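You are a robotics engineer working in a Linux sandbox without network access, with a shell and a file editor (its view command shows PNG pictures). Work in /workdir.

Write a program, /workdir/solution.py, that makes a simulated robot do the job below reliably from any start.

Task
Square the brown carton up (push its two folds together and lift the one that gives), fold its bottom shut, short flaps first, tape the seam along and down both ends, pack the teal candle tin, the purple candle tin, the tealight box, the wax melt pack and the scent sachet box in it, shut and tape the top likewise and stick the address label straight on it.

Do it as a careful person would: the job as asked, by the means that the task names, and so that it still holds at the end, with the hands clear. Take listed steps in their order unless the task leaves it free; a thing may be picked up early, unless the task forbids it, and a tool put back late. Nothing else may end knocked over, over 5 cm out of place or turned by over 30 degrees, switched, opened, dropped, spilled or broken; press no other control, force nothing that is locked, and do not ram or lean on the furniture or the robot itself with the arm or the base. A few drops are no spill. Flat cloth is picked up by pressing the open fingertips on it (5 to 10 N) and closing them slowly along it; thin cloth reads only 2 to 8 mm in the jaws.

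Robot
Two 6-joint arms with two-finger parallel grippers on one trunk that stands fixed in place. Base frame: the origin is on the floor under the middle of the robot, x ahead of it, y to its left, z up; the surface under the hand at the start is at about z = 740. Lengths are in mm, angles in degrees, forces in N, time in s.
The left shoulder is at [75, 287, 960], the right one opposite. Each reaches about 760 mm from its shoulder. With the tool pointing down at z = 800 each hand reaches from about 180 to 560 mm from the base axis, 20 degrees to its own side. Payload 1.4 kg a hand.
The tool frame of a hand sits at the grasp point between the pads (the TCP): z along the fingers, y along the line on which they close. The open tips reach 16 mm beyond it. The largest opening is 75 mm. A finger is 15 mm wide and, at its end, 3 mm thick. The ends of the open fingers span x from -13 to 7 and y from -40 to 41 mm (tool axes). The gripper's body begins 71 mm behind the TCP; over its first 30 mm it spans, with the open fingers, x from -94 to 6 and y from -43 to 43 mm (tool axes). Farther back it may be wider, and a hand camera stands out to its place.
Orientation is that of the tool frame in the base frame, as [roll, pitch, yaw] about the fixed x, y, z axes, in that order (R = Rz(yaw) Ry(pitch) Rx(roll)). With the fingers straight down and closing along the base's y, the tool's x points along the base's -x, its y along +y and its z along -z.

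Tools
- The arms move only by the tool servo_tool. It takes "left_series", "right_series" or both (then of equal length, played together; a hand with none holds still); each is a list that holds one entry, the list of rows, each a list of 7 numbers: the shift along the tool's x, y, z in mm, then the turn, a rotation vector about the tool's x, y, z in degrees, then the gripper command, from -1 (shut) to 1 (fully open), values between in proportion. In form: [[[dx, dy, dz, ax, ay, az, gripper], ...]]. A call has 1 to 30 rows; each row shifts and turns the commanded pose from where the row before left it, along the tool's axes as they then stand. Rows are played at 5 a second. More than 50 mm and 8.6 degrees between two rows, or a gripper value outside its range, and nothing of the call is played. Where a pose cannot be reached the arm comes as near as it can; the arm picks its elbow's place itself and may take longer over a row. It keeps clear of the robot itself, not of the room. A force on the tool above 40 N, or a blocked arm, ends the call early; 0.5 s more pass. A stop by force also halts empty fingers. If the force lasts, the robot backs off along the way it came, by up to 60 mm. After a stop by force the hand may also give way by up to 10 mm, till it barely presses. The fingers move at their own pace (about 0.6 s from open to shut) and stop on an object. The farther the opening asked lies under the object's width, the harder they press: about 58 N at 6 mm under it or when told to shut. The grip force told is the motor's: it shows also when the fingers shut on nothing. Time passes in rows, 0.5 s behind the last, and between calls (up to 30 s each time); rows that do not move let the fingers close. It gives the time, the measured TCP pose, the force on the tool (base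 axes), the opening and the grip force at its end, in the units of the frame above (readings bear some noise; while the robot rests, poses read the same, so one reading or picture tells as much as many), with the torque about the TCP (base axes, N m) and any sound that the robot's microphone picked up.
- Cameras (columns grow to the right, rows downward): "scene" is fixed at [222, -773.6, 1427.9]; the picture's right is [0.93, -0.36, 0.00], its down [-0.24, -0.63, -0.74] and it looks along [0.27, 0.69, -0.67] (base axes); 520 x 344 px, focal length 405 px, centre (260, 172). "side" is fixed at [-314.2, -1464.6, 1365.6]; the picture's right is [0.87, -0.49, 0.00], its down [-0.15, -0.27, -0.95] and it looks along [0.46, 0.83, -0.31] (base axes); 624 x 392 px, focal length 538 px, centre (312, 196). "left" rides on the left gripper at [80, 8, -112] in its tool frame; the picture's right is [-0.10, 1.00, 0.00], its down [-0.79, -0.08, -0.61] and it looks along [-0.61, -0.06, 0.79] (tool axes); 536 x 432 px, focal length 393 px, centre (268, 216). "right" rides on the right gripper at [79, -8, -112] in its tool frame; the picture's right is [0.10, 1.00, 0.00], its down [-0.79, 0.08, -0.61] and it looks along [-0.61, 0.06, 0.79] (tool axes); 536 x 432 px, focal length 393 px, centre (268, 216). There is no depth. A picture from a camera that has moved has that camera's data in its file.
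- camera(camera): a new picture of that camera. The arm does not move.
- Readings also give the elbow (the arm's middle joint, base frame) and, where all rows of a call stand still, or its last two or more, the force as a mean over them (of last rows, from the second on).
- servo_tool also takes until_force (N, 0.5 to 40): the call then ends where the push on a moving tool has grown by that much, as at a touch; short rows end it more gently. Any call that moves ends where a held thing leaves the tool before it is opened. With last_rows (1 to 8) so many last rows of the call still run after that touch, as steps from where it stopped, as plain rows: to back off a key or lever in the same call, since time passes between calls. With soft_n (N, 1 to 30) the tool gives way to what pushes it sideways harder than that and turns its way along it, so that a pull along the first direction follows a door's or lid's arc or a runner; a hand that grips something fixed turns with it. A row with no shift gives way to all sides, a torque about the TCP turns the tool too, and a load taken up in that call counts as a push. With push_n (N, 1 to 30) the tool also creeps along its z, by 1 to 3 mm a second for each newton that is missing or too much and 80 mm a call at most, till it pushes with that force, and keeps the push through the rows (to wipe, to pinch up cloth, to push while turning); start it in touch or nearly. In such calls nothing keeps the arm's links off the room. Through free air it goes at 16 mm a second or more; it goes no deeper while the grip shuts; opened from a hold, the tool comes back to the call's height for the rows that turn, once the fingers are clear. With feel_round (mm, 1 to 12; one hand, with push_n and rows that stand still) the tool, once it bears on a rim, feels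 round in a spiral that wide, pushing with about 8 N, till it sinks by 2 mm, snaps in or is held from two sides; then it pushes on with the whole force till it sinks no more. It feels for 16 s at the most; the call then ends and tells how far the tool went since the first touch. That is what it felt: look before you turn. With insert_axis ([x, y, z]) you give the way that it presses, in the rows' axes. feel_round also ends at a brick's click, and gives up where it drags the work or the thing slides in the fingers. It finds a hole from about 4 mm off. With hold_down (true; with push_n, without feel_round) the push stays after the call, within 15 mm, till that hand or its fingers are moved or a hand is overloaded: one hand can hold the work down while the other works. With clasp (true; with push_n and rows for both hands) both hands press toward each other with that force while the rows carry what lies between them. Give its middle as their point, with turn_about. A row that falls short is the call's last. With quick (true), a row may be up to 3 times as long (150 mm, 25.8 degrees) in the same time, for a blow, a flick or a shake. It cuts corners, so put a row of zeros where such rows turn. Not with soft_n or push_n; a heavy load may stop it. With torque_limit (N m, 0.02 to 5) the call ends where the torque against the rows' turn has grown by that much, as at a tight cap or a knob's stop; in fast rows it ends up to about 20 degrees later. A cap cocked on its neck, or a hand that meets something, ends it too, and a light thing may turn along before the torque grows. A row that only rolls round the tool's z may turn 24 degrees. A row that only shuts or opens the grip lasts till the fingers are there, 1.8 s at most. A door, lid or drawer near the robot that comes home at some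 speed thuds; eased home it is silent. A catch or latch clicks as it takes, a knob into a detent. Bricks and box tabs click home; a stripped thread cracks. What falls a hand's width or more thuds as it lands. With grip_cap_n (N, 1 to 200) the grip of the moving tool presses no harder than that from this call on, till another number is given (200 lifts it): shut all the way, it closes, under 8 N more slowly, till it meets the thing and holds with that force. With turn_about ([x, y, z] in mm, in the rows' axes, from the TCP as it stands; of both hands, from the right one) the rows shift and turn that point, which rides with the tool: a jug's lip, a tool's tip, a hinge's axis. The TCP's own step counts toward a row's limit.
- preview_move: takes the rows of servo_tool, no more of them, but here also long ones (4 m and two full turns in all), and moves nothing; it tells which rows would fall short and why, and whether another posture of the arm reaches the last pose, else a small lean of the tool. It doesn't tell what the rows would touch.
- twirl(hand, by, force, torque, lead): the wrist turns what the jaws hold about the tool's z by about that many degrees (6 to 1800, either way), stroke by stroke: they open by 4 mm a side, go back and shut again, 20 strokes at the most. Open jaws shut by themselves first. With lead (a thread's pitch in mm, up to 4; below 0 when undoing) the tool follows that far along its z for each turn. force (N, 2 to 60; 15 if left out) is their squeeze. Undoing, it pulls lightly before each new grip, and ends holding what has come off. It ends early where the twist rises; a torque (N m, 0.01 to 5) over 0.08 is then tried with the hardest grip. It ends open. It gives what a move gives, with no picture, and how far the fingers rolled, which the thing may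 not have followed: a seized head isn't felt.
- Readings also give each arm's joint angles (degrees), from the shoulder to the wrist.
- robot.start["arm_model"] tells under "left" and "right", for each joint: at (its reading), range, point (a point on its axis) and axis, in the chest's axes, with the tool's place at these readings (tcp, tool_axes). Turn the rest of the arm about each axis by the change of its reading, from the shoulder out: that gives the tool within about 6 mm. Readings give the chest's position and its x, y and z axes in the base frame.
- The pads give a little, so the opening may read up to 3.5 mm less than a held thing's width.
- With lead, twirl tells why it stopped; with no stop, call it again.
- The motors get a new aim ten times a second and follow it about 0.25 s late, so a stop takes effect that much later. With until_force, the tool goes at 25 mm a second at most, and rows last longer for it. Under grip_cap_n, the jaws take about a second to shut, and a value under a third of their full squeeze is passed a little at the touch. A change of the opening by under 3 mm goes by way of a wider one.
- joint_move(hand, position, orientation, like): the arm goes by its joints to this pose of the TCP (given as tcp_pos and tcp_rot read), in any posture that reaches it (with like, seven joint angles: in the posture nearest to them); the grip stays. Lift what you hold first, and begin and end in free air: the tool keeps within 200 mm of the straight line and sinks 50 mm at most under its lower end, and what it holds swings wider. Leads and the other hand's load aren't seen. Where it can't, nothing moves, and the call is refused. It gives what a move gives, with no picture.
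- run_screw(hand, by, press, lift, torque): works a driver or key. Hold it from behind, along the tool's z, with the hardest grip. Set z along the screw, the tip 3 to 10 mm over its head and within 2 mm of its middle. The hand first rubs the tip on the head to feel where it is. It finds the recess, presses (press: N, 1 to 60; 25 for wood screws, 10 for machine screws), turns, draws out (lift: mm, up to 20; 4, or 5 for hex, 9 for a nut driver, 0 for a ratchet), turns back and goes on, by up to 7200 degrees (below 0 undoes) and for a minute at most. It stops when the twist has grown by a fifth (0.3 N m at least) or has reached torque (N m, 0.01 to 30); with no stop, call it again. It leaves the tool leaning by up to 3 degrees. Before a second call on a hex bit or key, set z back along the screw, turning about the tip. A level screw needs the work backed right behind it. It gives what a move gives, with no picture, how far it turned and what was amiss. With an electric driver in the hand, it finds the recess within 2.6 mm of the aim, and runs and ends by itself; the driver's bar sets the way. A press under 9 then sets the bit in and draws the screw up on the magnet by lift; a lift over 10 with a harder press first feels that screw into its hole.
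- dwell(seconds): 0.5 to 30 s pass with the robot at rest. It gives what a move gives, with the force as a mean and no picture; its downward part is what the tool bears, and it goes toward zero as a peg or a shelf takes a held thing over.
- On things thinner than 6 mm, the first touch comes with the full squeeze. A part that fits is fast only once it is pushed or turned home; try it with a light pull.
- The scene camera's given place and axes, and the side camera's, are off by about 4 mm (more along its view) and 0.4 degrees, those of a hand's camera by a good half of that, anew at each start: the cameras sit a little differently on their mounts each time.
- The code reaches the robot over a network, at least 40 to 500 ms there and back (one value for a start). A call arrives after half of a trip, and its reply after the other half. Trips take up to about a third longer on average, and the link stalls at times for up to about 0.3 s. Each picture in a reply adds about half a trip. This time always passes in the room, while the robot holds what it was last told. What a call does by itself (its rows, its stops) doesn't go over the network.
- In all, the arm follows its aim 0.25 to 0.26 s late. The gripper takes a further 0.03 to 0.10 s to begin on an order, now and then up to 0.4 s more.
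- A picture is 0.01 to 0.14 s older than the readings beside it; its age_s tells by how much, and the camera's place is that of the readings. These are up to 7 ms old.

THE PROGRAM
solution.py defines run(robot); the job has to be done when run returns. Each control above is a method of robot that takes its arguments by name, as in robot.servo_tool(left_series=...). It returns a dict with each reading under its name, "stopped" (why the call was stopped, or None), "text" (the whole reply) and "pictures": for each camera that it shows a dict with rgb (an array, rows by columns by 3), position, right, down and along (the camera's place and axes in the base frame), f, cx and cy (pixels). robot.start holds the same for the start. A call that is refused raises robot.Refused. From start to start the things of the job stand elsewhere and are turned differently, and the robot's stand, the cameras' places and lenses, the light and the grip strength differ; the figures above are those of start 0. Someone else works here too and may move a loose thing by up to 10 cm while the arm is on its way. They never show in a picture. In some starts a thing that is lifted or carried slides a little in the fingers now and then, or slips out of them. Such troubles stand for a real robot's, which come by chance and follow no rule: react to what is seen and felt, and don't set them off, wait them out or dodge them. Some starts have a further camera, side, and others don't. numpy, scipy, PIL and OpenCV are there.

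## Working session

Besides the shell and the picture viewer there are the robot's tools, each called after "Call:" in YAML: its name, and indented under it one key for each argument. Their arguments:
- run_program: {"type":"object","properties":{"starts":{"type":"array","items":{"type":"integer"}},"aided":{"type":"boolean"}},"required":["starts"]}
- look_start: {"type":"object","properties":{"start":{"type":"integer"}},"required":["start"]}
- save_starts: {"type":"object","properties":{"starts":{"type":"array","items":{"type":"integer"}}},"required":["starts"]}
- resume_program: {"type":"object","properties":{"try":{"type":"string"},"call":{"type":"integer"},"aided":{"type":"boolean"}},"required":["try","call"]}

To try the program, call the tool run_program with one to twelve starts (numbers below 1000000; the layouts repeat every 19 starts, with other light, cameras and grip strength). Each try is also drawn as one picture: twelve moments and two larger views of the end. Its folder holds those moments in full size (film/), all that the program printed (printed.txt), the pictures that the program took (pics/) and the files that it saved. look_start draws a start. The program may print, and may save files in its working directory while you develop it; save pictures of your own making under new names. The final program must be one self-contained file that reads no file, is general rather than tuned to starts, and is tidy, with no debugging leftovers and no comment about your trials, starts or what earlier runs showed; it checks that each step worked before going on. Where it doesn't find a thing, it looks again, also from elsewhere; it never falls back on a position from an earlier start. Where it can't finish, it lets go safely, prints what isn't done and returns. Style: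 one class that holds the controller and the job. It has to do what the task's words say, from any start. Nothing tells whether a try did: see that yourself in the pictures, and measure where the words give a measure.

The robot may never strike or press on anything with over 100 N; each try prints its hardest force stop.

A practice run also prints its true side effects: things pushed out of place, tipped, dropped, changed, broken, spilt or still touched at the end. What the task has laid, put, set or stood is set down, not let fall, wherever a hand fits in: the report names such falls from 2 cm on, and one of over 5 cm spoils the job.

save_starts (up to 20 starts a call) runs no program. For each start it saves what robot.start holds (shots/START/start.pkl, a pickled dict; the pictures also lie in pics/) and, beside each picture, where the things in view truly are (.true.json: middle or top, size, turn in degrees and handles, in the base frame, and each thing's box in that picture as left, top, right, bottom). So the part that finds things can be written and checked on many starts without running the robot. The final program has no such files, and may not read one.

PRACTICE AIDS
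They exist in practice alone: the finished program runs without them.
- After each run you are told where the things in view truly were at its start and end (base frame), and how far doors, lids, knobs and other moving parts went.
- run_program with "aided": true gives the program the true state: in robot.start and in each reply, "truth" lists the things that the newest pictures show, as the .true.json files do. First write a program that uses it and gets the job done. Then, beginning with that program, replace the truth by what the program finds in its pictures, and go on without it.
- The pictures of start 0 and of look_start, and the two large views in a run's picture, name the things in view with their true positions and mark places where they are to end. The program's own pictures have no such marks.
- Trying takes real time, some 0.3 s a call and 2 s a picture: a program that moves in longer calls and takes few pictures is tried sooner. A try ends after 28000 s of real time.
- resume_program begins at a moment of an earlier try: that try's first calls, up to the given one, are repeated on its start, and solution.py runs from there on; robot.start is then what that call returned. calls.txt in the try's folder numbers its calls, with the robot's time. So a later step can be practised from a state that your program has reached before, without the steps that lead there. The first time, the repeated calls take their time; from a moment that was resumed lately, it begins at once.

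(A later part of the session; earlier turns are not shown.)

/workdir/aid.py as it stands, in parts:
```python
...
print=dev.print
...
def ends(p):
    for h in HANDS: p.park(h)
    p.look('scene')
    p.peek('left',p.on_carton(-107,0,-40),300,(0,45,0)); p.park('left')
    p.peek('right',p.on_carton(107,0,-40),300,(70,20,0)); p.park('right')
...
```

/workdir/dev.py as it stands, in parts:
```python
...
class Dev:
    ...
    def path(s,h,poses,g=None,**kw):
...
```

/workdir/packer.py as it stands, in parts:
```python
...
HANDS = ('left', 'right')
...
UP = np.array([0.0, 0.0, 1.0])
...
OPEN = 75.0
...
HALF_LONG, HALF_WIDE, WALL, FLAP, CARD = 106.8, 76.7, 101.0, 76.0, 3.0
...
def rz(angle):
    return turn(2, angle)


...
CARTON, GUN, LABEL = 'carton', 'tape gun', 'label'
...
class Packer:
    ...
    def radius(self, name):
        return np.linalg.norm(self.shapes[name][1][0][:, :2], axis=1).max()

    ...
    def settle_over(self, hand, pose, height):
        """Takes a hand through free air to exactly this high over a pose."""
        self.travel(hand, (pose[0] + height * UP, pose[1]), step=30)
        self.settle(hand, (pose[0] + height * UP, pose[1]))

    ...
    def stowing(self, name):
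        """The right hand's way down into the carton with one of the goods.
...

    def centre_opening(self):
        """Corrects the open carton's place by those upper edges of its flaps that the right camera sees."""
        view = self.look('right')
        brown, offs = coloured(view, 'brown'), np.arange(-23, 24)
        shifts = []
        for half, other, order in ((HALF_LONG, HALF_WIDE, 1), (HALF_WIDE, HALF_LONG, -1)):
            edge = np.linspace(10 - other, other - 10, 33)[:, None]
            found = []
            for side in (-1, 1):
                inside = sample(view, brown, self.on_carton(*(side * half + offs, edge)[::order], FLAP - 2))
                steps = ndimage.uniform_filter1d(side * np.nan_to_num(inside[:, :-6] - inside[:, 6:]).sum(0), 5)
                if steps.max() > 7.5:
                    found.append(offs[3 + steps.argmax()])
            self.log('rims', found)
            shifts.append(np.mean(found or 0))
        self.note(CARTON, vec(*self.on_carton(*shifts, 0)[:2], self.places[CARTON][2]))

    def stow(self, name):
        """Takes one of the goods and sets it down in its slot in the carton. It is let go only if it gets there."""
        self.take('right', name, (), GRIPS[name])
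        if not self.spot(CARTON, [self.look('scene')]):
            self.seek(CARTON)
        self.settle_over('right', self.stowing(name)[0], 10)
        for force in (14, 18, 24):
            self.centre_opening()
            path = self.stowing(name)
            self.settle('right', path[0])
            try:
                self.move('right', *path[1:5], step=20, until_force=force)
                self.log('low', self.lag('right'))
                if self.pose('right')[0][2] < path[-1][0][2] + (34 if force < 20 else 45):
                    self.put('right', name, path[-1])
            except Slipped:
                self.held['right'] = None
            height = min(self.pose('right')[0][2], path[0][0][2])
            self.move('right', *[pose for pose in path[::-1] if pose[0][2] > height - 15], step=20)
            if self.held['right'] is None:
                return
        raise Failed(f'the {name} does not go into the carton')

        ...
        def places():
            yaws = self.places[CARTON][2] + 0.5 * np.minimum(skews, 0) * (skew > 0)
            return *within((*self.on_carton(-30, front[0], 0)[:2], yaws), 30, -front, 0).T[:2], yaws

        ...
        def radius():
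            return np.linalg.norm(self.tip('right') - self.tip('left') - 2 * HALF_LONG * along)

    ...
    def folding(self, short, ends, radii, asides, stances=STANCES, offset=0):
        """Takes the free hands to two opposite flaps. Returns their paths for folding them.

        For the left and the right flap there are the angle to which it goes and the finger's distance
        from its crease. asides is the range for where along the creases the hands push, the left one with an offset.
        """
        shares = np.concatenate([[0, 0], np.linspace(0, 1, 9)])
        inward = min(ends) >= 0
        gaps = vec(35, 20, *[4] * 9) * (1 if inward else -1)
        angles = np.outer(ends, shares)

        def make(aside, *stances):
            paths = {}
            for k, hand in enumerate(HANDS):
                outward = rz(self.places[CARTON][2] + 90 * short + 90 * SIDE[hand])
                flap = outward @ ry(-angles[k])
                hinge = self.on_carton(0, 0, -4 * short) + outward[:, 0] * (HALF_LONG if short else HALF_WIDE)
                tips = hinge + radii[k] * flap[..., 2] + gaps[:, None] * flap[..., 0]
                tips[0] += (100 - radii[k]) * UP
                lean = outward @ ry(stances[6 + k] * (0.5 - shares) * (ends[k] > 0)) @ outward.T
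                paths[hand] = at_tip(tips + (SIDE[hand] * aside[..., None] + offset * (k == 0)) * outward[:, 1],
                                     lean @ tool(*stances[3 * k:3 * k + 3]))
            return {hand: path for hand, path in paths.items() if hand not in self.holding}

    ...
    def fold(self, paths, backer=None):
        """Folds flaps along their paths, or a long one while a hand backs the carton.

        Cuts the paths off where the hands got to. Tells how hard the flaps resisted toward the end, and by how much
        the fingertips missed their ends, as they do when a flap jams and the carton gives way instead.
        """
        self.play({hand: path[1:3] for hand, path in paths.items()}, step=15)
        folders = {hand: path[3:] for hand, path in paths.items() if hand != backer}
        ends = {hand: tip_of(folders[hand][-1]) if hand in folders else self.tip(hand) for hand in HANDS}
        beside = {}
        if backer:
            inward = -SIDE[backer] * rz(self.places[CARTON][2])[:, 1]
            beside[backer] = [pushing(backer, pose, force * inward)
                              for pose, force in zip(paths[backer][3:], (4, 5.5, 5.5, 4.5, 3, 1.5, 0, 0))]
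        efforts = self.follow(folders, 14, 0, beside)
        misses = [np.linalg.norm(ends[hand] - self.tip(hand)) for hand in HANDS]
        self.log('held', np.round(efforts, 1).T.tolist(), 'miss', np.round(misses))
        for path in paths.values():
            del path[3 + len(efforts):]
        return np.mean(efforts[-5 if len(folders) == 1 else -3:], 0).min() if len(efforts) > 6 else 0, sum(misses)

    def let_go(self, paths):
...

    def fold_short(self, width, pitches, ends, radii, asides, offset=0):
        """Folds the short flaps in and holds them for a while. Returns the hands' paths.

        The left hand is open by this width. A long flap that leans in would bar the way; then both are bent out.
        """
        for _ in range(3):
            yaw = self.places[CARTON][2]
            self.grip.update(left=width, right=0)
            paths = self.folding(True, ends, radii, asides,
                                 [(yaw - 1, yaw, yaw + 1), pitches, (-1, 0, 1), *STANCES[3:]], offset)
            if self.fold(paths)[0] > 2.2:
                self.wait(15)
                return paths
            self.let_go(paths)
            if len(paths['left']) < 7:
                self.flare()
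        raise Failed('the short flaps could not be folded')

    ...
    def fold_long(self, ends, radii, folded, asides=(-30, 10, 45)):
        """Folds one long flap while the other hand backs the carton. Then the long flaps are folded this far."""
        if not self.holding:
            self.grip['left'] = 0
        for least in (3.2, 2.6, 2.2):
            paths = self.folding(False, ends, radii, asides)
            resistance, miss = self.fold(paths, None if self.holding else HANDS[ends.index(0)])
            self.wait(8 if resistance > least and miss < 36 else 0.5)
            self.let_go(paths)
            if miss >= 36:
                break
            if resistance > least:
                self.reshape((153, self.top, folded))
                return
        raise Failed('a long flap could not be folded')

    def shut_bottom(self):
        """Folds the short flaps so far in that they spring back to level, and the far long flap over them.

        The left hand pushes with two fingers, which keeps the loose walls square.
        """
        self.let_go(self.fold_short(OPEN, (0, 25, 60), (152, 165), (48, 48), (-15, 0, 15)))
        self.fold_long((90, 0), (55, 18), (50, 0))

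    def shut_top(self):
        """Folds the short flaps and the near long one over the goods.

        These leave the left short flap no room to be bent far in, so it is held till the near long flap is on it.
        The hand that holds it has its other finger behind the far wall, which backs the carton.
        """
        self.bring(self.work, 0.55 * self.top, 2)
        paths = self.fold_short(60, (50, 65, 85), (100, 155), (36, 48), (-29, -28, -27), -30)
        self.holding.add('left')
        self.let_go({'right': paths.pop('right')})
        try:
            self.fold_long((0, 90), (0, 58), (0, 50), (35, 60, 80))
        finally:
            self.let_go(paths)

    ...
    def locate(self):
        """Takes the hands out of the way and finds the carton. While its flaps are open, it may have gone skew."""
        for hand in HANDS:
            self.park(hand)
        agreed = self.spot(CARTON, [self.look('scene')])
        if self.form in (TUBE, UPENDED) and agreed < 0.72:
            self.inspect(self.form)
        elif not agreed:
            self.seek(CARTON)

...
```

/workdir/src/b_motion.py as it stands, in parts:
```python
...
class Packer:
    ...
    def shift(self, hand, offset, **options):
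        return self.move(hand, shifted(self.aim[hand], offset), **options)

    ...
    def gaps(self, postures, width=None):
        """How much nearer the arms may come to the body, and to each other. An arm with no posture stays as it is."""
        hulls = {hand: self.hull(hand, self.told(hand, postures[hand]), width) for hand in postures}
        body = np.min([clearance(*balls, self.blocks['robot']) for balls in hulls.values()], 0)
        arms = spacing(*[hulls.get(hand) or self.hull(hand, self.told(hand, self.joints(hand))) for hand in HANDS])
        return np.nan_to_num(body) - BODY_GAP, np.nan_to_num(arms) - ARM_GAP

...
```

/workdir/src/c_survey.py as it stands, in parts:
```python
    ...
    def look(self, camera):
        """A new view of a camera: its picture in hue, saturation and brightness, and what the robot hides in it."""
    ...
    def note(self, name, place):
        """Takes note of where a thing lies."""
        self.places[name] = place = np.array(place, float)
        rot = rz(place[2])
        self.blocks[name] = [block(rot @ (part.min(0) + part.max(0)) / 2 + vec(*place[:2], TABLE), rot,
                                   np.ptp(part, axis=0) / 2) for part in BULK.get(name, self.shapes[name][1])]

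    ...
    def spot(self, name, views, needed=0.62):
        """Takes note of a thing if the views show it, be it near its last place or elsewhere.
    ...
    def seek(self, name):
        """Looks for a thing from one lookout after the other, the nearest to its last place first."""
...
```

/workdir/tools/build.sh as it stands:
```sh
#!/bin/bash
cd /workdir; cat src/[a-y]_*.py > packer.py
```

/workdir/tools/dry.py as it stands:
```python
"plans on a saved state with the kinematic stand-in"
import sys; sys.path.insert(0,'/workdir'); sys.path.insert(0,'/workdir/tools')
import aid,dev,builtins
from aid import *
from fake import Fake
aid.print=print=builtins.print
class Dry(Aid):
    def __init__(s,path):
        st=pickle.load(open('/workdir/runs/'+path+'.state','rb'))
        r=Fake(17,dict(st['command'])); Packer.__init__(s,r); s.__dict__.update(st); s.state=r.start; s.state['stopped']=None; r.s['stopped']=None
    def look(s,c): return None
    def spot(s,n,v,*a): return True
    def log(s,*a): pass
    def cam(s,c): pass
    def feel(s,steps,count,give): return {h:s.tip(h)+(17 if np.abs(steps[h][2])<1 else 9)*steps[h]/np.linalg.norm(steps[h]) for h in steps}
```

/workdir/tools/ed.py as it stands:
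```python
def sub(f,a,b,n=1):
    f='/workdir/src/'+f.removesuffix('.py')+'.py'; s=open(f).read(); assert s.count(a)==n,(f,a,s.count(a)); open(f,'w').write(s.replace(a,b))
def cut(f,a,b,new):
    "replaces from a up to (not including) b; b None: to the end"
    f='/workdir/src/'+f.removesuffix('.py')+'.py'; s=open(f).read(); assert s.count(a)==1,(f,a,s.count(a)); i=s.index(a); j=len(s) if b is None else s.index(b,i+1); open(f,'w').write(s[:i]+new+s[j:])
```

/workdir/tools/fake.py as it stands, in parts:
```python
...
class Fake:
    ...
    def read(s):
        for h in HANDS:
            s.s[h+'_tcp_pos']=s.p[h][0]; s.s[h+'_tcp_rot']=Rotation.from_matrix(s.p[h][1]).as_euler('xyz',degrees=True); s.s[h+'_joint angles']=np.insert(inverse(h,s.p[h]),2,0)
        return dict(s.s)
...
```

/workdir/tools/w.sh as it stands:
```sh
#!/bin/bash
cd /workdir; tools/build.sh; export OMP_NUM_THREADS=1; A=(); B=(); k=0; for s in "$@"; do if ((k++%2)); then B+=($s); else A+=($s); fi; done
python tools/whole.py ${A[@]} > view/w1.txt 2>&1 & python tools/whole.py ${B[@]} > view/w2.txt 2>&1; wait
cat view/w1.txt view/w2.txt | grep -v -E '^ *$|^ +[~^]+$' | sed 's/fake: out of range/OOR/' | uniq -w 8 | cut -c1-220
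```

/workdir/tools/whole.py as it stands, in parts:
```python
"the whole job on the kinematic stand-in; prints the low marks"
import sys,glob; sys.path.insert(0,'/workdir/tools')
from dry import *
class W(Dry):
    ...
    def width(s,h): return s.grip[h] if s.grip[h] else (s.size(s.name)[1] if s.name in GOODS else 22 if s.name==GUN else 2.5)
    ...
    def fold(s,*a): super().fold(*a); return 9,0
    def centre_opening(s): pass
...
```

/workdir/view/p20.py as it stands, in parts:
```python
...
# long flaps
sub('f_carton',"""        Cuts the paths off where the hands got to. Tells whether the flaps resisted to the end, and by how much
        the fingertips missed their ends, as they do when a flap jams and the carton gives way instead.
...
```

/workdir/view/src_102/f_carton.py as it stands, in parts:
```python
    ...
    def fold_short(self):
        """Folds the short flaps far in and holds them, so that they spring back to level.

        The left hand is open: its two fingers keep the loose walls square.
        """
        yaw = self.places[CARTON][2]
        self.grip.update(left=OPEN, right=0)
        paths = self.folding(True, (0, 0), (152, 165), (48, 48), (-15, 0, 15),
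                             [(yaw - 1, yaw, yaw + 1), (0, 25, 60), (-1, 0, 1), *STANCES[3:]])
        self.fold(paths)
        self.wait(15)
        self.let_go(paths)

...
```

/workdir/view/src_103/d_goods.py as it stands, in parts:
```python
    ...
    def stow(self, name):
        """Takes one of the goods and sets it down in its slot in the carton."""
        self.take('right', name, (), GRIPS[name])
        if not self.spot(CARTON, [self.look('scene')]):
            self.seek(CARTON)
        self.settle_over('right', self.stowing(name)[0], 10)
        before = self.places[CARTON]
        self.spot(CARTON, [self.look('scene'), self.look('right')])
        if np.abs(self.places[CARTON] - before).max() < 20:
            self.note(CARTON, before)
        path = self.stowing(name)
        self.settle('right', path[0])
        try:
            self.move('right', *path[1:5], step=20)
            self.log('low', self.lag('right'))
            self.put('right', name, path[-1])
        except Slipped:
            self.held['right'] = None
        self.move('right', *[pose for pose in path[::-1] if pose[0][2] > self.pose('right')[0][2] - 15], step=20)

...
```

View /workdir/view/a.png

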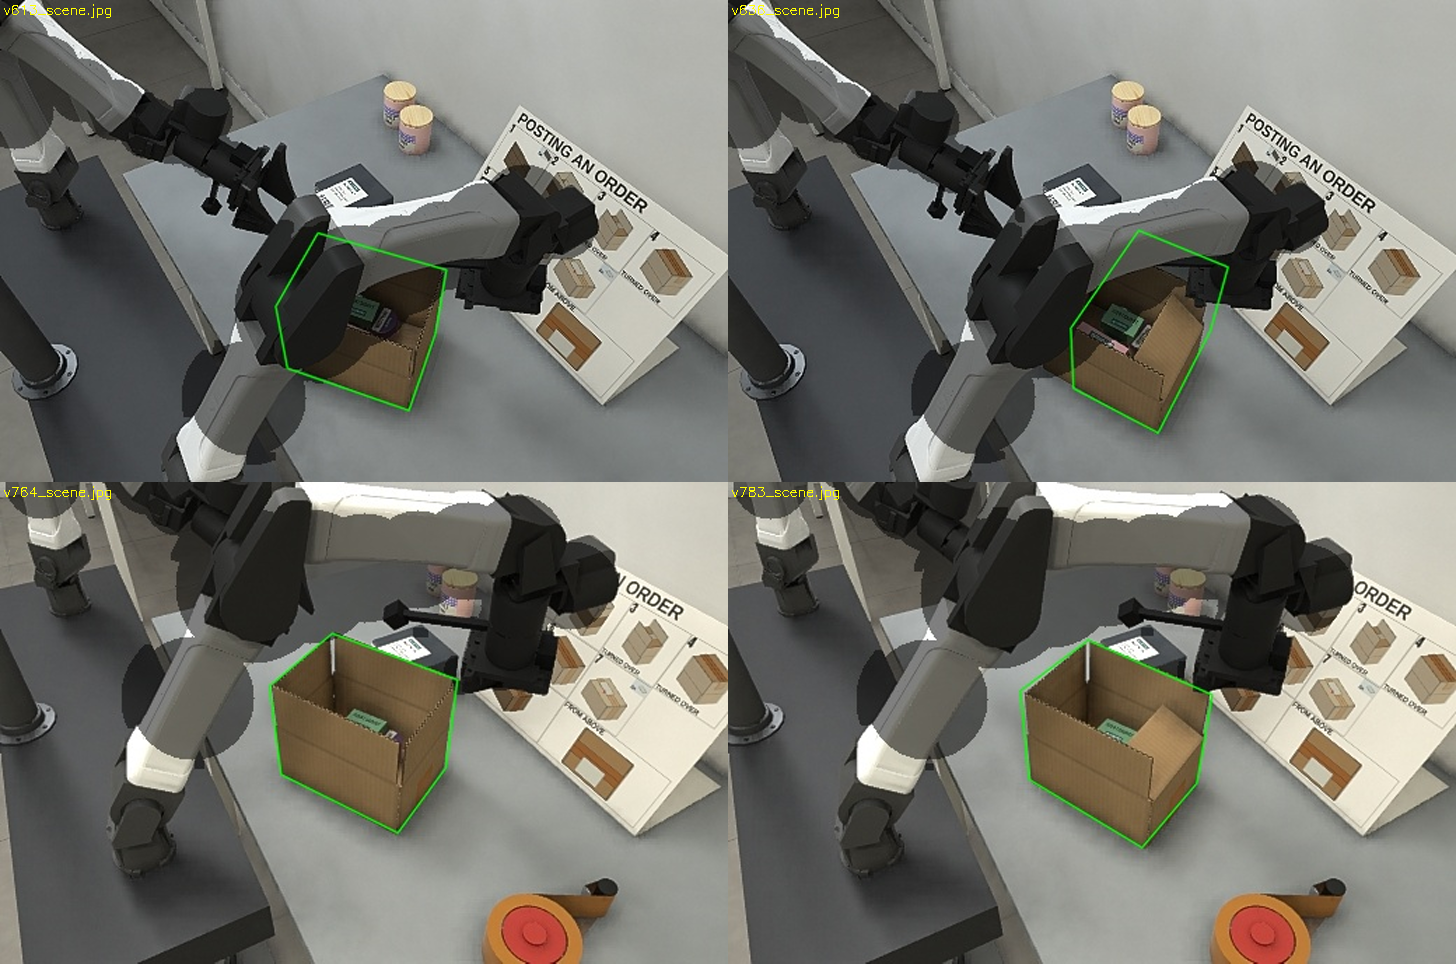

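```bash
cd /workdir; sed -n '/##### scent/,/##### near2/p' runs/114_start110/log.txt | grep "held\|spot carton\|trouble\|Failed" | sed 's/ c(-.*c([^)]*)y[-0-9]*t[0-9]*//; s/ s(.*//; s/[fklr]bf=[0-9]* //g' | cut -c1-270 | sed -n '10,40p'; echo; for r in runs/114_*; do sed -n '/##### upend/,/##### far/p' $r/log.txt | grep "held \[\[.*\], \[" | cut -c1-110; done; sed -n '/##### purple/,/Gave/p' runs/114_start104/log.txt | grep "rims\|low\|spot carton" | sed 's/np.int64//g; s/[fklr]bf=[0-9]* //g' | cut -c1-220 | head -24
```

```text
815 trouble Traceback (most recent call last):
    raise Failed('the short flaps could not be folded')
packer.Failed: the short flaps could not be folded
818 spot carton (459 -349 -82) moved (20 -53 -11) 0.87 1.00 err (2 -5 -1)
822 spot carton FAILED
828 spot carton (453 -355 -84) moved (-6 -5 -2) 0.62 1.78 err (-4 -10 -3)
844 spot carton (423 -194 -68) moved (18 6 -5) 0.92 1.00 err ?
847 spot carton (423 -195 -68) moved (-0 -1 -0) 0.93 0.92 err (1 -4 0)
856 held [[2.5, 3.7, 4.0, 5.2, 4.6, 5.1, 5.2, 1.8], [5.9, 6.3, 5.2, 3.9, 0.9, 2.1, 1.2, 2.4]] miss [3. 4.] L(451 -106 835)(1 -1 -1) R(479 -257 797)(-1 2 2) C(506 -196 792)y-69t90 lw=88 rtf=120 rw=88
860 spot carton (436 -228 -70) moved (13 -33 -2) 0.89 0.93 err (1 -2 -1)
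863 spot carton (436 -231 -68) moved (1 -3 2) 0.95 0.68 err (1 -5 1)
873 held [[1.9, 1.6, 2.5, 3.6, 3.7, 2.9, 1.9, 2.8], [2.4, 3.5, 2.2, 2.3, 1.2, 0.2, 1.6, 2.5]] miss [1. 2.] L(464 -143 838)(-2 2 0) R(492 -297 797)(-1 2 2) C(523 -234 792)y-70t90 lw=88 rtf=121 rw=88
877 spot carton (453 -268 -69) moved (17 -38 -1) 0.94 0.83 err (2 -6 1)
880 spot carton (452 -268 -69) moved (-1 0 -0) 0.84 0.75 err (1 -6 1)
890 held [[2.9, 3.0, 2.1, 2.7, 3.2, 2.7, 3.3, 0.4], [6.1, 4.8, 4.1, 3.8, 3.4, 3.2, 3.2, 5.3]] miss [3. 2.] L(483 -180 835)(1 -1 -0) R(509 -336 797)(0 2 1) C(539 -276 792)y-72t90 lw=88 rtf=121 rw=88
891 trouble Traceback (most recent call last):
    raise Failed('the short flaps could not be folded')
packer.Failed: the short flaps could not be folded
895 spot carton (469 -309 -71) moved (16 -41 -2) 0.85 1.00 err (2 -6 1)
899 spot carton (467 -308 -72) moved (-2 1 -1) 1.00 0.28 err (-0 -5 -0)
910 spot carton (412 -202 -64) moved (7 -2 -1) 0.92 1.00 err ?
913 spot carton (412 -202 -64) moved (-0 0 -0) 0.94 0.83 err (2 -5 1)
923 held [[1.5, 1.3, 2.3, 3.6, 2.8, 2.9, 2.7, 1.1], [0.8, 0.6, 0.2, 1.0, 3.7, 3.6, 4.2, 3.2]] miss [2. 4.] L(433 -112 836)(-2 1 0) R(471 -262 798)(-0 3 1) C(496 -197 792)y-66t90 lw=88 rtf=123 rw=88
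937 held [[1.5, 2.6, 3.4, 3.0, 4.8, 2.7, 4.3, 13.0]] miss [ 1. 11.] L(433 -111 836)(1 -0 -1) R(378 -156 854)(-7 -4 27) C(558 -218 792)y-86t90 ktf=7 kw=91 lw=89 rtf=75

231 held [[5.4, 5.1, 8.7, 9.4, 5.3, 4.7, 4.3, 7.0], [6.1, 6.5, 4.5, 3.8, 2.8, 2.5, 4.3, 9.9]] miss [3. 3.] L(3
189 held [[5.2, 5.8, 7.0, 8.5, 5.6, 4.6, 5.4, 5.3], [5.4, 5.3, 4.3, 3.9, 3.7, 3.8, 3.8, 4.6]] miss [1. 4.] L(3
165 held [[2.7, 3.6, 6.3, 7.0, 3.4, 4.9, 4.6, 5.2], [11.1, 4.5, 5.7, 7.0, 5.1, 2.8, 2.3, 5.0]] miss [3. 1.] L(
232 held [[4.7, 5.3, 4.9, 3.3, 1.4, 5.5, 6.1, 7.6], [8.2, 6.8, 7.1, 5.7, 3.5, 3.2, 2.4, 4.8]] miss [5. 4.] L(3
168 held [[3.6, 5.0, 4.6, 6.7, 2.7, 3.8, 4.0, 4.9], [5.6, 6.1, 5.0, 4.4, 2.7, 2.9, 5.8, 8.9]] miss [4. 4.] L(3
162 held [[6.2, 9.8, 7.0, 12.9, 4.5, 6.0, 7.3, 7.6], [8.2, 5.3, 5.6, 5.4, 1.4, 3.9, 4.0, 4.4]] miss [5. 4.] L(
204 held [[5.0, 5.5, 8.3, 9.3, 3.9, 6.5, 4.3, 6.0], [8.2, 7.7, 5.2, 3.6, 3.3, 2.6, 3.1, 5.8]] miss [2. 3.] L(3
313 held [[5.9, 5.4, 5.5, 6.0, 3.3, 5.1, 5.3, 7.4], [6.6, 6.9, 4.4, 4.0, 1.3, 1.1, 3.6, 6.4]] miss [5. 2.] L(3
262 held [[7.3, 5.5, 6.9, 2.9, 5.2], [7.0, 7.4, 5.4, 3.1, 10.2]] miss [49. 59.] L(374 -136 913)(3 -3 4) R(443 
279 held [[4.1, 1.4, 1.7, 2.5, 6.0, 3.0, 2.8, 3.5], [1.2, 2.1, 3.1, 6.6, 7.8, 6.9, 8.8, 12.7]] miss [2. 5.] L(
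208 held [[5.1, 5.7, 7.6, 8.1, 4.5, 5.8, 5.7, 6.3], [7.6, 6.7, 5.5, 4.2, 4.6, 2.3, 2.9, 4.4]] miss [2. 4.] L(3
162 held [[4.5, 6.0, 6.6, 6.6, 2.9, 4.9, 4.7, 6.0], [5.9, 6.3, 4.6, 3.9, 3.4, 4.0, 3.3, 8.7]] miss [1. 4.] L(3
535 spot carton (392 -143 -57) moved (-11 13 -1) 0.91 0.53 err (-6 10 -1)
540 rims [] R(410 -143 963)(2 0 -1) C(460 -108 792)y-56t90 c(-34 40 26)y60t0 c(20 35 25)y2t6 kw=92 lw=88 rw=88 t(-15 15 233)y-1t12
540 rims [(2), (3)] R(410 -143 963)(2 0 -1) C(460 -108 792)y-56t90 c(-34 40 26)y60t0 c(20 35 25)y2t6 kw=92 lw=88 rw=88 t(-15 15 233)y-1t12
543 low [0. 0. 0.] R(386 -156 860)(-2 -1 1) C(460 -108 792)y-56t90 c(-34 40 26)y60t0 c(20 35 25)y2t6 kw=92 lw=88 rw=88 t(-18 -10 130)y-2t2
545 rims [] R(418 -143 951)(-1 -1 -3) C(460 -108 792)y-56t90 c(-34 40 26)y60t0 c(20 35 25)y2t6 kw=92 lw=88 rw=88 t(-10 21 221)y-2t11
545 rims [(-1), (1)] R(418 -143 951)(-1 -1 -3) C(460 -108 792)y-56t90 c(-34 40 26)y60t0 c(20 35 25)y2t6 kw=92 lw=88 rw=88 t(-10 21 221)y-2t11
549 low [0. 0. 0.] R(383 -159 860)(0 -0 2) C(460 -108 792)y-56t90 c(-34 40 26)y60t0 c(20 35 25)y2t6 kw=92 lw=88 rw=88 t(-15 -14 130)y-2t2
551 rims [] R(411 -146 952)(2 1 -0) C(460 -108 792)y-56t90 c(-34 40 26)y60t0 c(20 35 25)y2t6 kw=92 lw=88 rw=88 t(-11 14 221)y-2t12
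551 rims [(-1), (1)] R(411 -146 952)(2 1 -0) C(460 -108 792)y-56t90 c(-34 40 26)y60t0 c(20 35 25)y2t6 kw=92 lw=88 rw=88 t(-11 14 221)y-2t12
555 low [0. 0. 0.] R(380 -153 857)(2 -0 3) C(460 -108 792)y-56t90 c(-34 40 26)y60t0 c(20 35 25)y2t6 kw=92 ltf=-6 lw=88 t(-23 -12 128)y-2t3
582 spot carton (391 -141 -58) moved (-3 1 -0) 0.85 0.57 err (-7 12 -2)
586 rims [] R(409 -141 965)(-1 -0 -1) C(460 -108 792)y-56t90 c(-34 40 26)y60t0 c(20 35 25)y2t6 kw=92 lw=88 rw=88 t(-19 15 233)y-1t12
586 rims [(1), (2)] R(409 -141 965)(-1 -0 -1) C(460 -108 792)y-56t90 c(-34 40 26)y60t0 c(20 35 25)y2t6 kw=92 lw=88 rw=88 t(-19 15 233)y-1t12
589 low [0. 0. 0.] R(386 -154 862)(3 2 4) C(460 -108 792)y-56t90 c(-34 40 26)y60t0 c(20 35 25)y2t6 kw=92 ltf=-3 lw=88 t(-21 -9 130)y-2t2
591 rims [] R(413 -138 950)(0 0 -2) C(460 -108 792)y-56t90 c(-34 40 26)y60t0 c(20 35 25)y2t6 kw=92 lw=88 rw=88 t(-18 20 218)y-1t12
591 rims [(-1), (1)] R(413 -138 950)(0 0 -2) C(460 -108 792)y-56t90 c(-34 40 26)y60t0 c(20 35 25)y2t6 kw=92 lw=88 rw=88 t(-18 20 218)y-1t12
594 low [0. 0. 0.] R(384 -154 862)(-2 -2 4) C(460 -108 792)y-56t90 c(-34 40 26)y60t0 c(20 35 25)y2t6 kw=92 ltf=-4 lw=88 t(-22 -11 130)y-2t2
596 rims [] R(409 -142 954)(2 2 -2) C(460 -108 792)y-56t90 c(-34 40 26)y60t0 c(20 35 25)y2t6 kw=92 lw=88 rw=88 t(-16 13 222)y-1t11
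596 rims [(-1), (1)] R(409 -142 954)(2 2 -2) C(460 -108 792)y-56t90 c(-34 40 26)y60t0 c(20 35 25)y2t6 kw=92 lw=88 rw=88 t(-16 13 222)y-1t11
599 low [0. 0. 0.] R(381 -153 859)(-1 -2 2) C(460 -108 792)y-56t90 c(-34 40 26)y60t0 c(20 35 25)y2t6 kw=92 ltf=-5 lw=88 t(-21 -12 128)y-2t3
624 spot carton (391 -141 -58) moved (-2 -1 -0) 0.87 0.52 err (-7 13 -2)
630 rims [] R(410 -140 963)(1 1 -0) C(460 -108 792)y-56t90 c(-34 40 26)y60t0 c(20 35 25)y2t6 kw=92 lw=88 rw=88 t(-20 16 230)y-2t12
630 rims [(1), (2)] R(410 -140 963)(1 1 -0) C(460 -108 792)y-56t90 c(-34 40 26)y60t0 c(20 35 25)y2t6 kw=92 lw=88 rw=88 t(-20 16 230)y-2t12
632 low [0. 0. 0.] R(384 -155 863)(-3 -2 1) C(460 -108 792)y-56t90 c(-34 40 26)y60t0 c(20 35 25)y2t6 kw=92 lw=88 rw=88 t(-21 -11 131)y-2t1
```

```bash
cd /workdir; python3 - <<'E'
import sys; sys.path.insert(0,'/workdir/tools')
from ed import *
sub('f_carton',"""        For the left and the right flap there are the angle to which it goes and the finger's distance
        from its crease. asides is the range for where along the creases the hands push, the left one with an offset.
""","""        For the left and the right flap there are the angle to which it goes and the finger's distance from its
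        crease, or a first and a last one. asides is the range for where along the creases the hands push,
        the left one with an offset.
""")
sub('f_carton',"""                tips = hinge + radii[k] * flap[..., 2] + gaps[:, None] * flap[..., 0]
                tips[0] += (100 - radii[k]) * UP
""","""                radius = np.interp(shares, (0.3, 1), np.broadcast_to(radii[k], 2))
                tips = hinge + radius[:, None] * flap[..., 2] + gaps[:, None] * flap[..., 0]
                tips[0] += (100 - radius[0]) * UP
""")
sub('f_carton',"""        Cuts the paths off where the hands got to. Tells how hard the flaps resisted toward the end, and by how much
        the fingertips missed their ends, as they do when a flap jams and the carton gives way instead.
""","""        Cuts the paths off where the hands got to. Tells how hard the flaps resisted on the way, and by how much
        the fingertips missed their ends, as they do when a flap jams and the carton gives way instead.
""")
sub('f_carton',"        return np.mean(efforts[-5 if len(folders) == 1 else -3:], 0).min() if len(efforts) > 6 else 0, sum(misses)\n",
"        return np.array(efforts if len(efforts) > 6 else [[0, 0]]), sum(misses)\n")
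sub('f_carton',"""            if self.fold(paths)[0] > 2.2:
""","""            left, right = self.fold(paths)[0].T
            if left[-1] > 3.2 and right[-3:].mean() > 1.5:
""")
sub('f_carton',"""            resistance, miss = self.fold(paths, None if self.holding else HANDS[ends.index(0)])
""","""            efforts, miss = self.fold(paths, None if self.holding else HANDS[ends.index(0)])
            resistance = efforts[-5:].mean()
""")
sub('f_carton',"def fold_short(self, width, pitches,","def fold_short(self, pitches,")
sub('f_carton',"        The left hand is open by this width. A long flap that leans in would bar the way; then both are bent out.","        The left hand is open. A long flap that leans in would bar the way; then both are bent out.")
sub('f_carton',"self.grip.update(left=width, right=0)","self.grip.update(left=OPEN, right=0)")
sub('f_carton',"self.fold_short(OPEN, (0, 25, 60)","self.fold_short((0, 25, 60)")
sub('f_carton',"""        paths = self.fold_short(60, (50, 65, 85), (100, 155), (36, 48), (-29, -28, -27), -30)
        self.holding.add('left')
""","""        paths = self.fold_short((50, 65, 85), (100, 155), ((50, 36), (44, 48)), (-29, -28, -27), -37)
        self.grip['left'] = 60
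        self.shift('left', -7 * rz(self.places[CARTON][2])[:, 1], step=2)
        self.holding.add('left')
""")
sub('d_goods',"""        if not self.spot(CARTON, [self.look('scene')]):
            self.seek(CARTON)
        self.settle_over('right', self.stowing(name)[0], 10)
        for force in (14, 18, 24):
            self.centre_opening()
""","""        before = self.places[CARTON]
        if not self.spot(CARTON, [self.look('scene')]):
            self.seek(CARTON)
        elif (np.abs(self.places[CARTON] - before) < (18, 18, 5)).all():
            self.note(CARTON, before)
        self.settle_over('right', self.stowing(name)[0], 10)
        for force, along in ((14, 0), (18, 9), (24, -18)):
            self.centre_opening(along)
""")
sub('d_goods',"""    def centre_opening(self):
        \"\"\"Corrects the open carton's place by those upper edges of its flaps that the right camera sees.\"\"\"
""","""    def centre_opening(self, along):
        \"\"\"Corrects the open carton's place by those upper edges of its flaps that the right camera sees.

        If it sees neither short flap, the place is taken to be this much farther along.
        \"\"\"
""")
sub('d_goods',"for half, other, order in ((HALF_LONG, HALF_WIDE, 1), (HALF_WIDE, HALF_LONG, -1)):","for half, other, order, guess in ((HALF_LONG, HALF_WIDE, 1, along), (HALF_WIDE, HALF_LONG, -1, 0)):")
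sub('d_goods',"np.mean(found or 0)","np.mean(found or guess)")
E
sed -n 1,30p tools/fake.py; cat tools/whole.py | head -60; cat tools/full.py; cat dev.py | head -30; grep -h "rims" runs/114_start{96,98,99,100,105,107,104,102}/log.txt | sed 's/np.int64//g' | cut -d' ' -f3-4 | sed 's/ R(.*//' | paste - - | tr '\t' '|' | tr '\n' ' '
```

```text
"a kinematic stand-in for the robot, to check plans without the simulator"
import sys,pickle; sys.path.insert(0,'/workdir')
from packer import *
class Fake:
    class Refused(Exception): pass
    def __init__(s,start=9,poses=None):
        s.start=pickle.load(open(f'/workdir/shots/{start}/start.pkl','rb')); s.s=dict(s.start); s.rows=0
        s.p={h:(vec(*s.s[h+'_tcp_pos']),Rotation.from_euler('xyz',s.s[h+'_tcp_rot'],degrees=True).as_matrix()) for h in HANDS}
        if poses: s.p=poses; s.start=s.read()
    def read(s):
        for h in HANDS:
            s.s[h+'_tcp_pos']=s.p[h][0]; s.s[h+'_tcp_rot']=Rotation.from_matrix(s.p[h][1]).as_euler('xyz',degrees=True); s.s[h+'_joint angles']=np.insert(inverse(h,s.p[h]),2,0)
        return dict(s.s)
    def servo_tool(s,**kw):
        for h in HANDS:
            for r in kw.get(h+'_series',[[]])[0]:
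                assert np.linalg.norm(r[:3])<=50 and np.linalg.norm(r[3:6])<=8.6
                p,R=s.p[h]; s.p[h]=(p+R@r[:3],R@Rotation.from_rotvec(r[3:6],degrees=True).as_matrix()); s.s[h+'_grip_width']=(r[6]+1)*37.5; s.rows+=1
                if slack(inverse(h,s.p[h]))<0: print('fake: out of range',h,inverse(h,s.p[h]).round())
        return s.read()
    def camera(s,camera): return {}
    def dwell(s,**k): return s.read()
"the whole job on the kinematic stand-in; prints the low marks"
import sys,glob; sys.path.insert(0,'/workdir/tools')
from dry import *
class W(Dry):
        super().__init__(path); s.seen=[]; s.low=[]; s.w={}; s.gun_home=None; s.label=None; s.seat=5.3; s.form=None; s.left_edge=max(s.left_edge,s.places[CARTON][1]+670); s.__dict__.pop('zone',0)
    def survey(s): pass
    def save(s,n): s.low.append('|'+n)
    def plan(s,make,ranges,solid,touched=(),width=None):
        x,m=Packer.plan(s,make,ranges,solid,touched,width); who=make.__qualname__.split('.')[1]
        if m<0.55 and hasattr(s,'zone') and who not in('peek','carrying','stage') or s.inap and who=='carrying' and m<0.55:
            s.low.append(f'{who}:{m:.2f}')
            if m<LOUD:
                paths=spelled(make,x)
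                for h in paths: s.low.append('\n     '+why(s,h,paths[h],solid,touched,width,paths.get(OTHER[h]))+'\n')
        return x,m
    inap=False
    def approach(s,name,*a,**k):
        s.inap=True; s.name=name
        try: return super().approach(name,*a,**k)
        finally: s.inap=False
    def width(s,h): return s.grip[h] if s.grip[h] else (s.size(s.name)[1] if s.name in GOODS else 22 if s.name==GUN else 2.5)
    name=None; grip={"left":75,"right":75}
    def inspect(s,*forms):
        for h in HANDS: s.park(h)
        f=SEALED if forms[0]==LYING and s.top==153 else forms[0]; s.reshape(f); return f
    def find_seam(s): pass
    def log(s,t,*a):
        if t=='trouble': s.low.append(a[0][-300:])
    def taped(s):
        s.peek('right', s.on_carton(50, 0, 0), 380, (60, 20, 0)); s.peek('left', s.on_carton(-HALF_LONG, 0, -30), 300, (0, 45, 0)); return True
    def packed(s,n): return True
    def aim_label(s,place,grip):
        down=s.pinching(place, s.top + 9, *grip); s.settle_over('left', down, 65); s.holding.add('left'); s.peek('right', within(place, 0, 0, s.top + 50), 300, (10, 20, 0)); return down
    def find_label(s,place): s.peek('right', within(place, 0, 0, s.top), 330); return place
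    def align_roller(s):
        s.roller=(ROLLER-GUN_GRIP)@tool(*s.mount[1:]); s.travel('right',s.taping(150,25,0))
    def tape_up(s): s.move('right',s.taping(145,-68,0)); s.move('right',s.taping(120,14,0)); s.move('right',s.taping(45,14,12)); return 14
    def tape_down(s,level):
        for r in TAPING: s.move('right',s.taping(*r))
        s.move('right',s.taping(-150,-65,45))
    def span(s): s.k=getattr(s,'k',0)+1; return -20*s.k if s.sq else 0
    sq=False
    def prise(s,*a): return True
    def fold(s,*a): super().fold(*a); return 9,0
    def centre_opening(s): pass
    def sight_label(s): return np.zeros(3)
    def contrasts(s,ends=False): return [np.zeros(3)]
LOUD=0.2
if __name__=='__main__':
  for n in sys.argv[1:]:
    d=sorted(glob.glob(f'/workdir/runs/*_start{n}/survey.state'))[-1]; p=W(d.split('runs/')[1][:-6]); t=time.time()
    try: p.work_through()
    except Exception: p.low.append(traceback.format_exc(limit=-3)[-400:])
    print(n,'flat',p.flat.round(),'work',p.work.round(),'final',p.final.round(),f'{time.time()-t:.0f}s\n  ',' '.join(p.low).replace('|survey ','').replace('|square |upend |far |shut |tape |upright','|..').replace('|near2 |shut2 |tape2 |laid |label |gun','|end').replace('|teal |purple |tealight |wax |scent','|goods'))
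import sys; sys.path.insert(0,'/workdir')
from aid import *
@main
def run(robot):
    p=Aid(robot); GOODSLOG[0]=LABELLOG[0]=1; p.work_through()
import numpy as np, pickle, cv2
from scipy.spatial.transform import Rotation as Rot
from kin import *
np.set_printoptions(precision=1,suppress=True,linewidth=170)
import builtins
def print(*a,**k):
    with open('log.txt','a') as f: builtins.print(*a,**k,file=f)
def f0(v): return '('+' '.join(f'{x:.0f}' for x in v)+')'
def f1(v): return '('+' '.join(f'{x:.1f}' for x in v)+')'
def pose(r,h):
    return np.array(r[h+'_tcp_pos'],float), Rot.from_euler('xyz', r[h+'_tcp_rot'], degrees=True).as_matrix()
def ang(R0,R1): return np.degrees(Rot.from_matrix(R0.T@R1).magnitude())
def ypr(R):
    a=Rot.from_matrix(R@DOWN).as_euler('ZYX',degrees=True); return np.array([a[0],-a[1],a[2]])
def dense(p0,R0,p1,R1,step=35,a=7):
    rv=Rot.from_matrix(R0.T@R1).as_rotvec()
    n=int(max(1,np.ceil(np.linalg.norm(p1-p0)/step),np.ceil(np.degrees(np.linalg.norm(rv))/a)))
    return [(p0+(p1-p0)*(i+1)/n,R0@Rot.from_rotvec(rv*(i+1)/n).as_matrix()) for i in range(n)]
def torows(p0,R0,poses,g):
    rows=[]
    for p,R in poses:
        rows.append([*map(float,R0.T@(p-p0)),*map(float,Rot.from_matrix(R0.T@R).as_rotvec(degrees=True)),float(g)]); p0,R0=p,R
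    return rows
class Dev:
    def __init__(s,robot):
        s.robot=robot; s.r=robot.start; s.g={h:(1 if s.r[h+'_grip_width']>70 else -1) for h in('left','right')}; s.n=0; s.showgun=False; s.cmd={}
    def st(s,h,tag=''):
        r=s.r; p,R=pose(r,h)
        ex=[(k,v) for k,v in r.items() if not k.startswith(('left_','right_','chest','truth','pictures','text','time_s','stopped','arm_model')) and 'joints allow' not in k]
        print(f"{s.n} {h[0]} {tag} p{f1(p)} {f0(ypr(R))} F{f0(r.get(h+'_mean force',r[h+'_wrist_force']))} w{r[h+'_grip_width']:.1f}",r['stopped'] or '',ex or '')
[(5)]|[(11), (10)] [(11)]|[(5), (3)] [(10)]|[(6), (4)] []|[(10), (12)] []|[(9), (12)] [(2)]|[(6), (11)] [(6)]|[(2), (6)] []|[(2), (6)] [(-7)]|[(6), (10)] [(-7)]|[(6), (9)] [(8)]|[(9), (11)] [(14)]|[(5), (5)] []|[(4), (4)] [(-4)]|[(5), (7)] []|[(6), (7)] [(-2)]|[(2), (4)] [(-1)]|[(2), (4)] []|[(3), (5)] [(-7)]|[(2), (1)] [(-7)]|[(2), (2)] []|[(0), (3)] [(1)]|[(-5), (-2)] []|[(-4), (-1)] [(-9)]|[(-2), (3)] [(-11)]|[(-2), (2)] []|[(5), (6)] [(5)]|[(4), (4)] []|[(3), (4)] [(-9)]|[(5), (3)] [(-9)]|[(4), (4)] [(5)]|[(7), (9)] [(11)]|[(5), (6)] []|[(2), (3)] []|[(-1), (1)] []|[(-1), (1)] []|[(1), (2)] []|[(-1), (1)] []|[(-1), (1)] []|[(1), (2)] []|[(-1), (0)] []|[(0), (1)] []|[(0), (4)] [(1)]|[(1), (4)] []|[(0), (5)] []|[(-1), (2)] [(-9)]|[(-1), (2)] 
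```

```bash
cd /workdir; python3 - <<'E'
import sys; sys.path.insert(0,'/workdir/tools')
from ed import *
sub('d_goods',"""        if not self.spot(CARTON, [self.look('scene')]):
            self.seek(CARTON)
        elif (np.abs(self.places[CARTON] - before) < (18, 18, 5)).all():
""","""        agreed = self.spot(CARTON, [self.look('scene')])
        if not agreed:
            self.seek(CARTON)
        elif agreed < 0.92 and np.abs(self.places[CARTON] - before).max() < 18:
""")
s=open('/workdir/tools/whole.py').read()
s=s.replace("def fold(s,*a): super().fold(*a); return 9,0","def fold(s,*a): super().fold(*a); return np.full((8,2),9.),0").replace("def centre_opening(s): pass","def centre_opening(s,a): pass")
open('/workdir/tools/whole.py','w').write(s)
open('/workdir/tools/bundle.py','w').write('''"a self-contained development build"
o='import sys, types\\n'
for m in ('kin','dev','packer','aid'):
    o+=f"_m = sys.modules[{m!r}] = types.ModuleType({m!r}); exec(compile({open('/workdir/'+m+'.py').read()!r}, '/workdir/{m}.py', 'exec'), _m.__dict__)\\n"
o+=open('/workdir/tools/full.py').read()
open('/workdir/solution.py','w').write(o)
''')
E
grep -n "open(\|load" kin.py dev.py | head; tools/w.sh 97 106 110 104 | grep -v slack | uniq | head -40
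```

```text
kin.py:49:        st=pickle.load(open(f'shots/{s}/start.pkl','rb'))
dev.py:7:    with open('log.txt','a') as f: builtins.print(*a,**k,file=f)
dev.py:70:        with open('raw.pkl','ab') as f: pickle.dump((h,s.cmd[h],{k:v for k,v in s.r.items() if k!='pictures'}),f)
dev.py:91:def loaded(h,p,R,F,at=(0,0,16)):
dev.py:108:def wrench(h,p,R,loads):
dev.py:111:    for at,F in loads: t+=jac(h,q,R.T@(np.array(at,float)-p))[:3].T@np.array(F,float)
Gave up: the left hand cannot reach where it has to go. Not done: square the carton; upend it; fold the bottom's short flaps and far flap; fold the bottom's near flap; tape the bottom; stand the carton upright; pack the 
97 flat [ 285. -200.  -91.] work [ 422. -215.  -64.] final [ 425. -212.  -67.] 8s
   drag:-0.21 
  File "/workdir/packer.py", line 977, in gather
    self.travel(hand, poses[hand])
  File "/workdir/packer.py", line 895, in travel
    raise Failed(f'the {hand} hand cannot reach where it has to go')
packer.Failed: the left hand cannot reach where it has to go
 drag:-0.74 
 ole.py", line 20, in approach
    try: return super().approach(name,*a,**k)
  File "/workdir/packer.py", line 1188, in approach
    raise Failed(f'there is no room for the hands at the {name}')
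packer.Failed: there is no room for the hands at the carton
 drag:-0.33 
  File "/workdir/packer.py", line 977, in gather
    self.travel(hand, poses[hand])
  File "/workdir/packer.py", line 895, in travel
    raise Failed(f'the {hand} hand cannot reach where it has to go')
packer.Failed: the left hand cannot reach where it has to go
The job is done.
110 flat [ 360. -344.  -98.] work [ 405. -200.  -63.] final [ 425. -228.  -62.] 21s
   |square stand_up:-0.12 
 |upend folding:0.39 |far |shut |tape |upright |goods |near2 |shut2 hold_aside:0.37 |tape2 |laid |label |gun
The job is done.
106 flat [ 360. -224.  -98.] work [ 400. -160.  -56.] final [ 435. -200.  -64.] 24s
   |square stand_up:0.16 
 |upend folding:0.38 |far |shut |tape |upright |goods |near2 |shut2 hold_aside:0.41 |tape2 |laid |label |gun
The job is done.
104 flat [ 435. -200.  -95.] work [ 400. -160.  -56.] final [ 435. -200.  -64.] 22s
   |square |upend folding:0.33 |far |shut |tape |upright |goods |end
```

```bash
cd /workdir; sed -n 44,52p kin.py; tools/build.sh; python3 tools/bundle.py; python3 -c "
import solution; print(solution.run)"
```

```text
    return rz(yaw)@ry(-pitch)@rx(roll)@DOWN
if __name__=='__main__':
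    import pickle
    np.set_printoptions(precision=2,suppress=True,linewidth=150)
    for s in [0,5,11]:
        st=pickle.load(open(f'shots/{s}/start.pkl','rb'))
        for h in ['left','right']:
            q=np.delete(st[h+'_joint angles'],2); p,R=fk(h,q)
            print(q,p-st[h+'_tcp_pos'],Rot.from_matrix(R).as_euler('xyz',degrees=True),st[h+'_tcp_rot'],ik(h,p,R))
<function main.<locals>.run at 0x7f1d81fb2de0>
```

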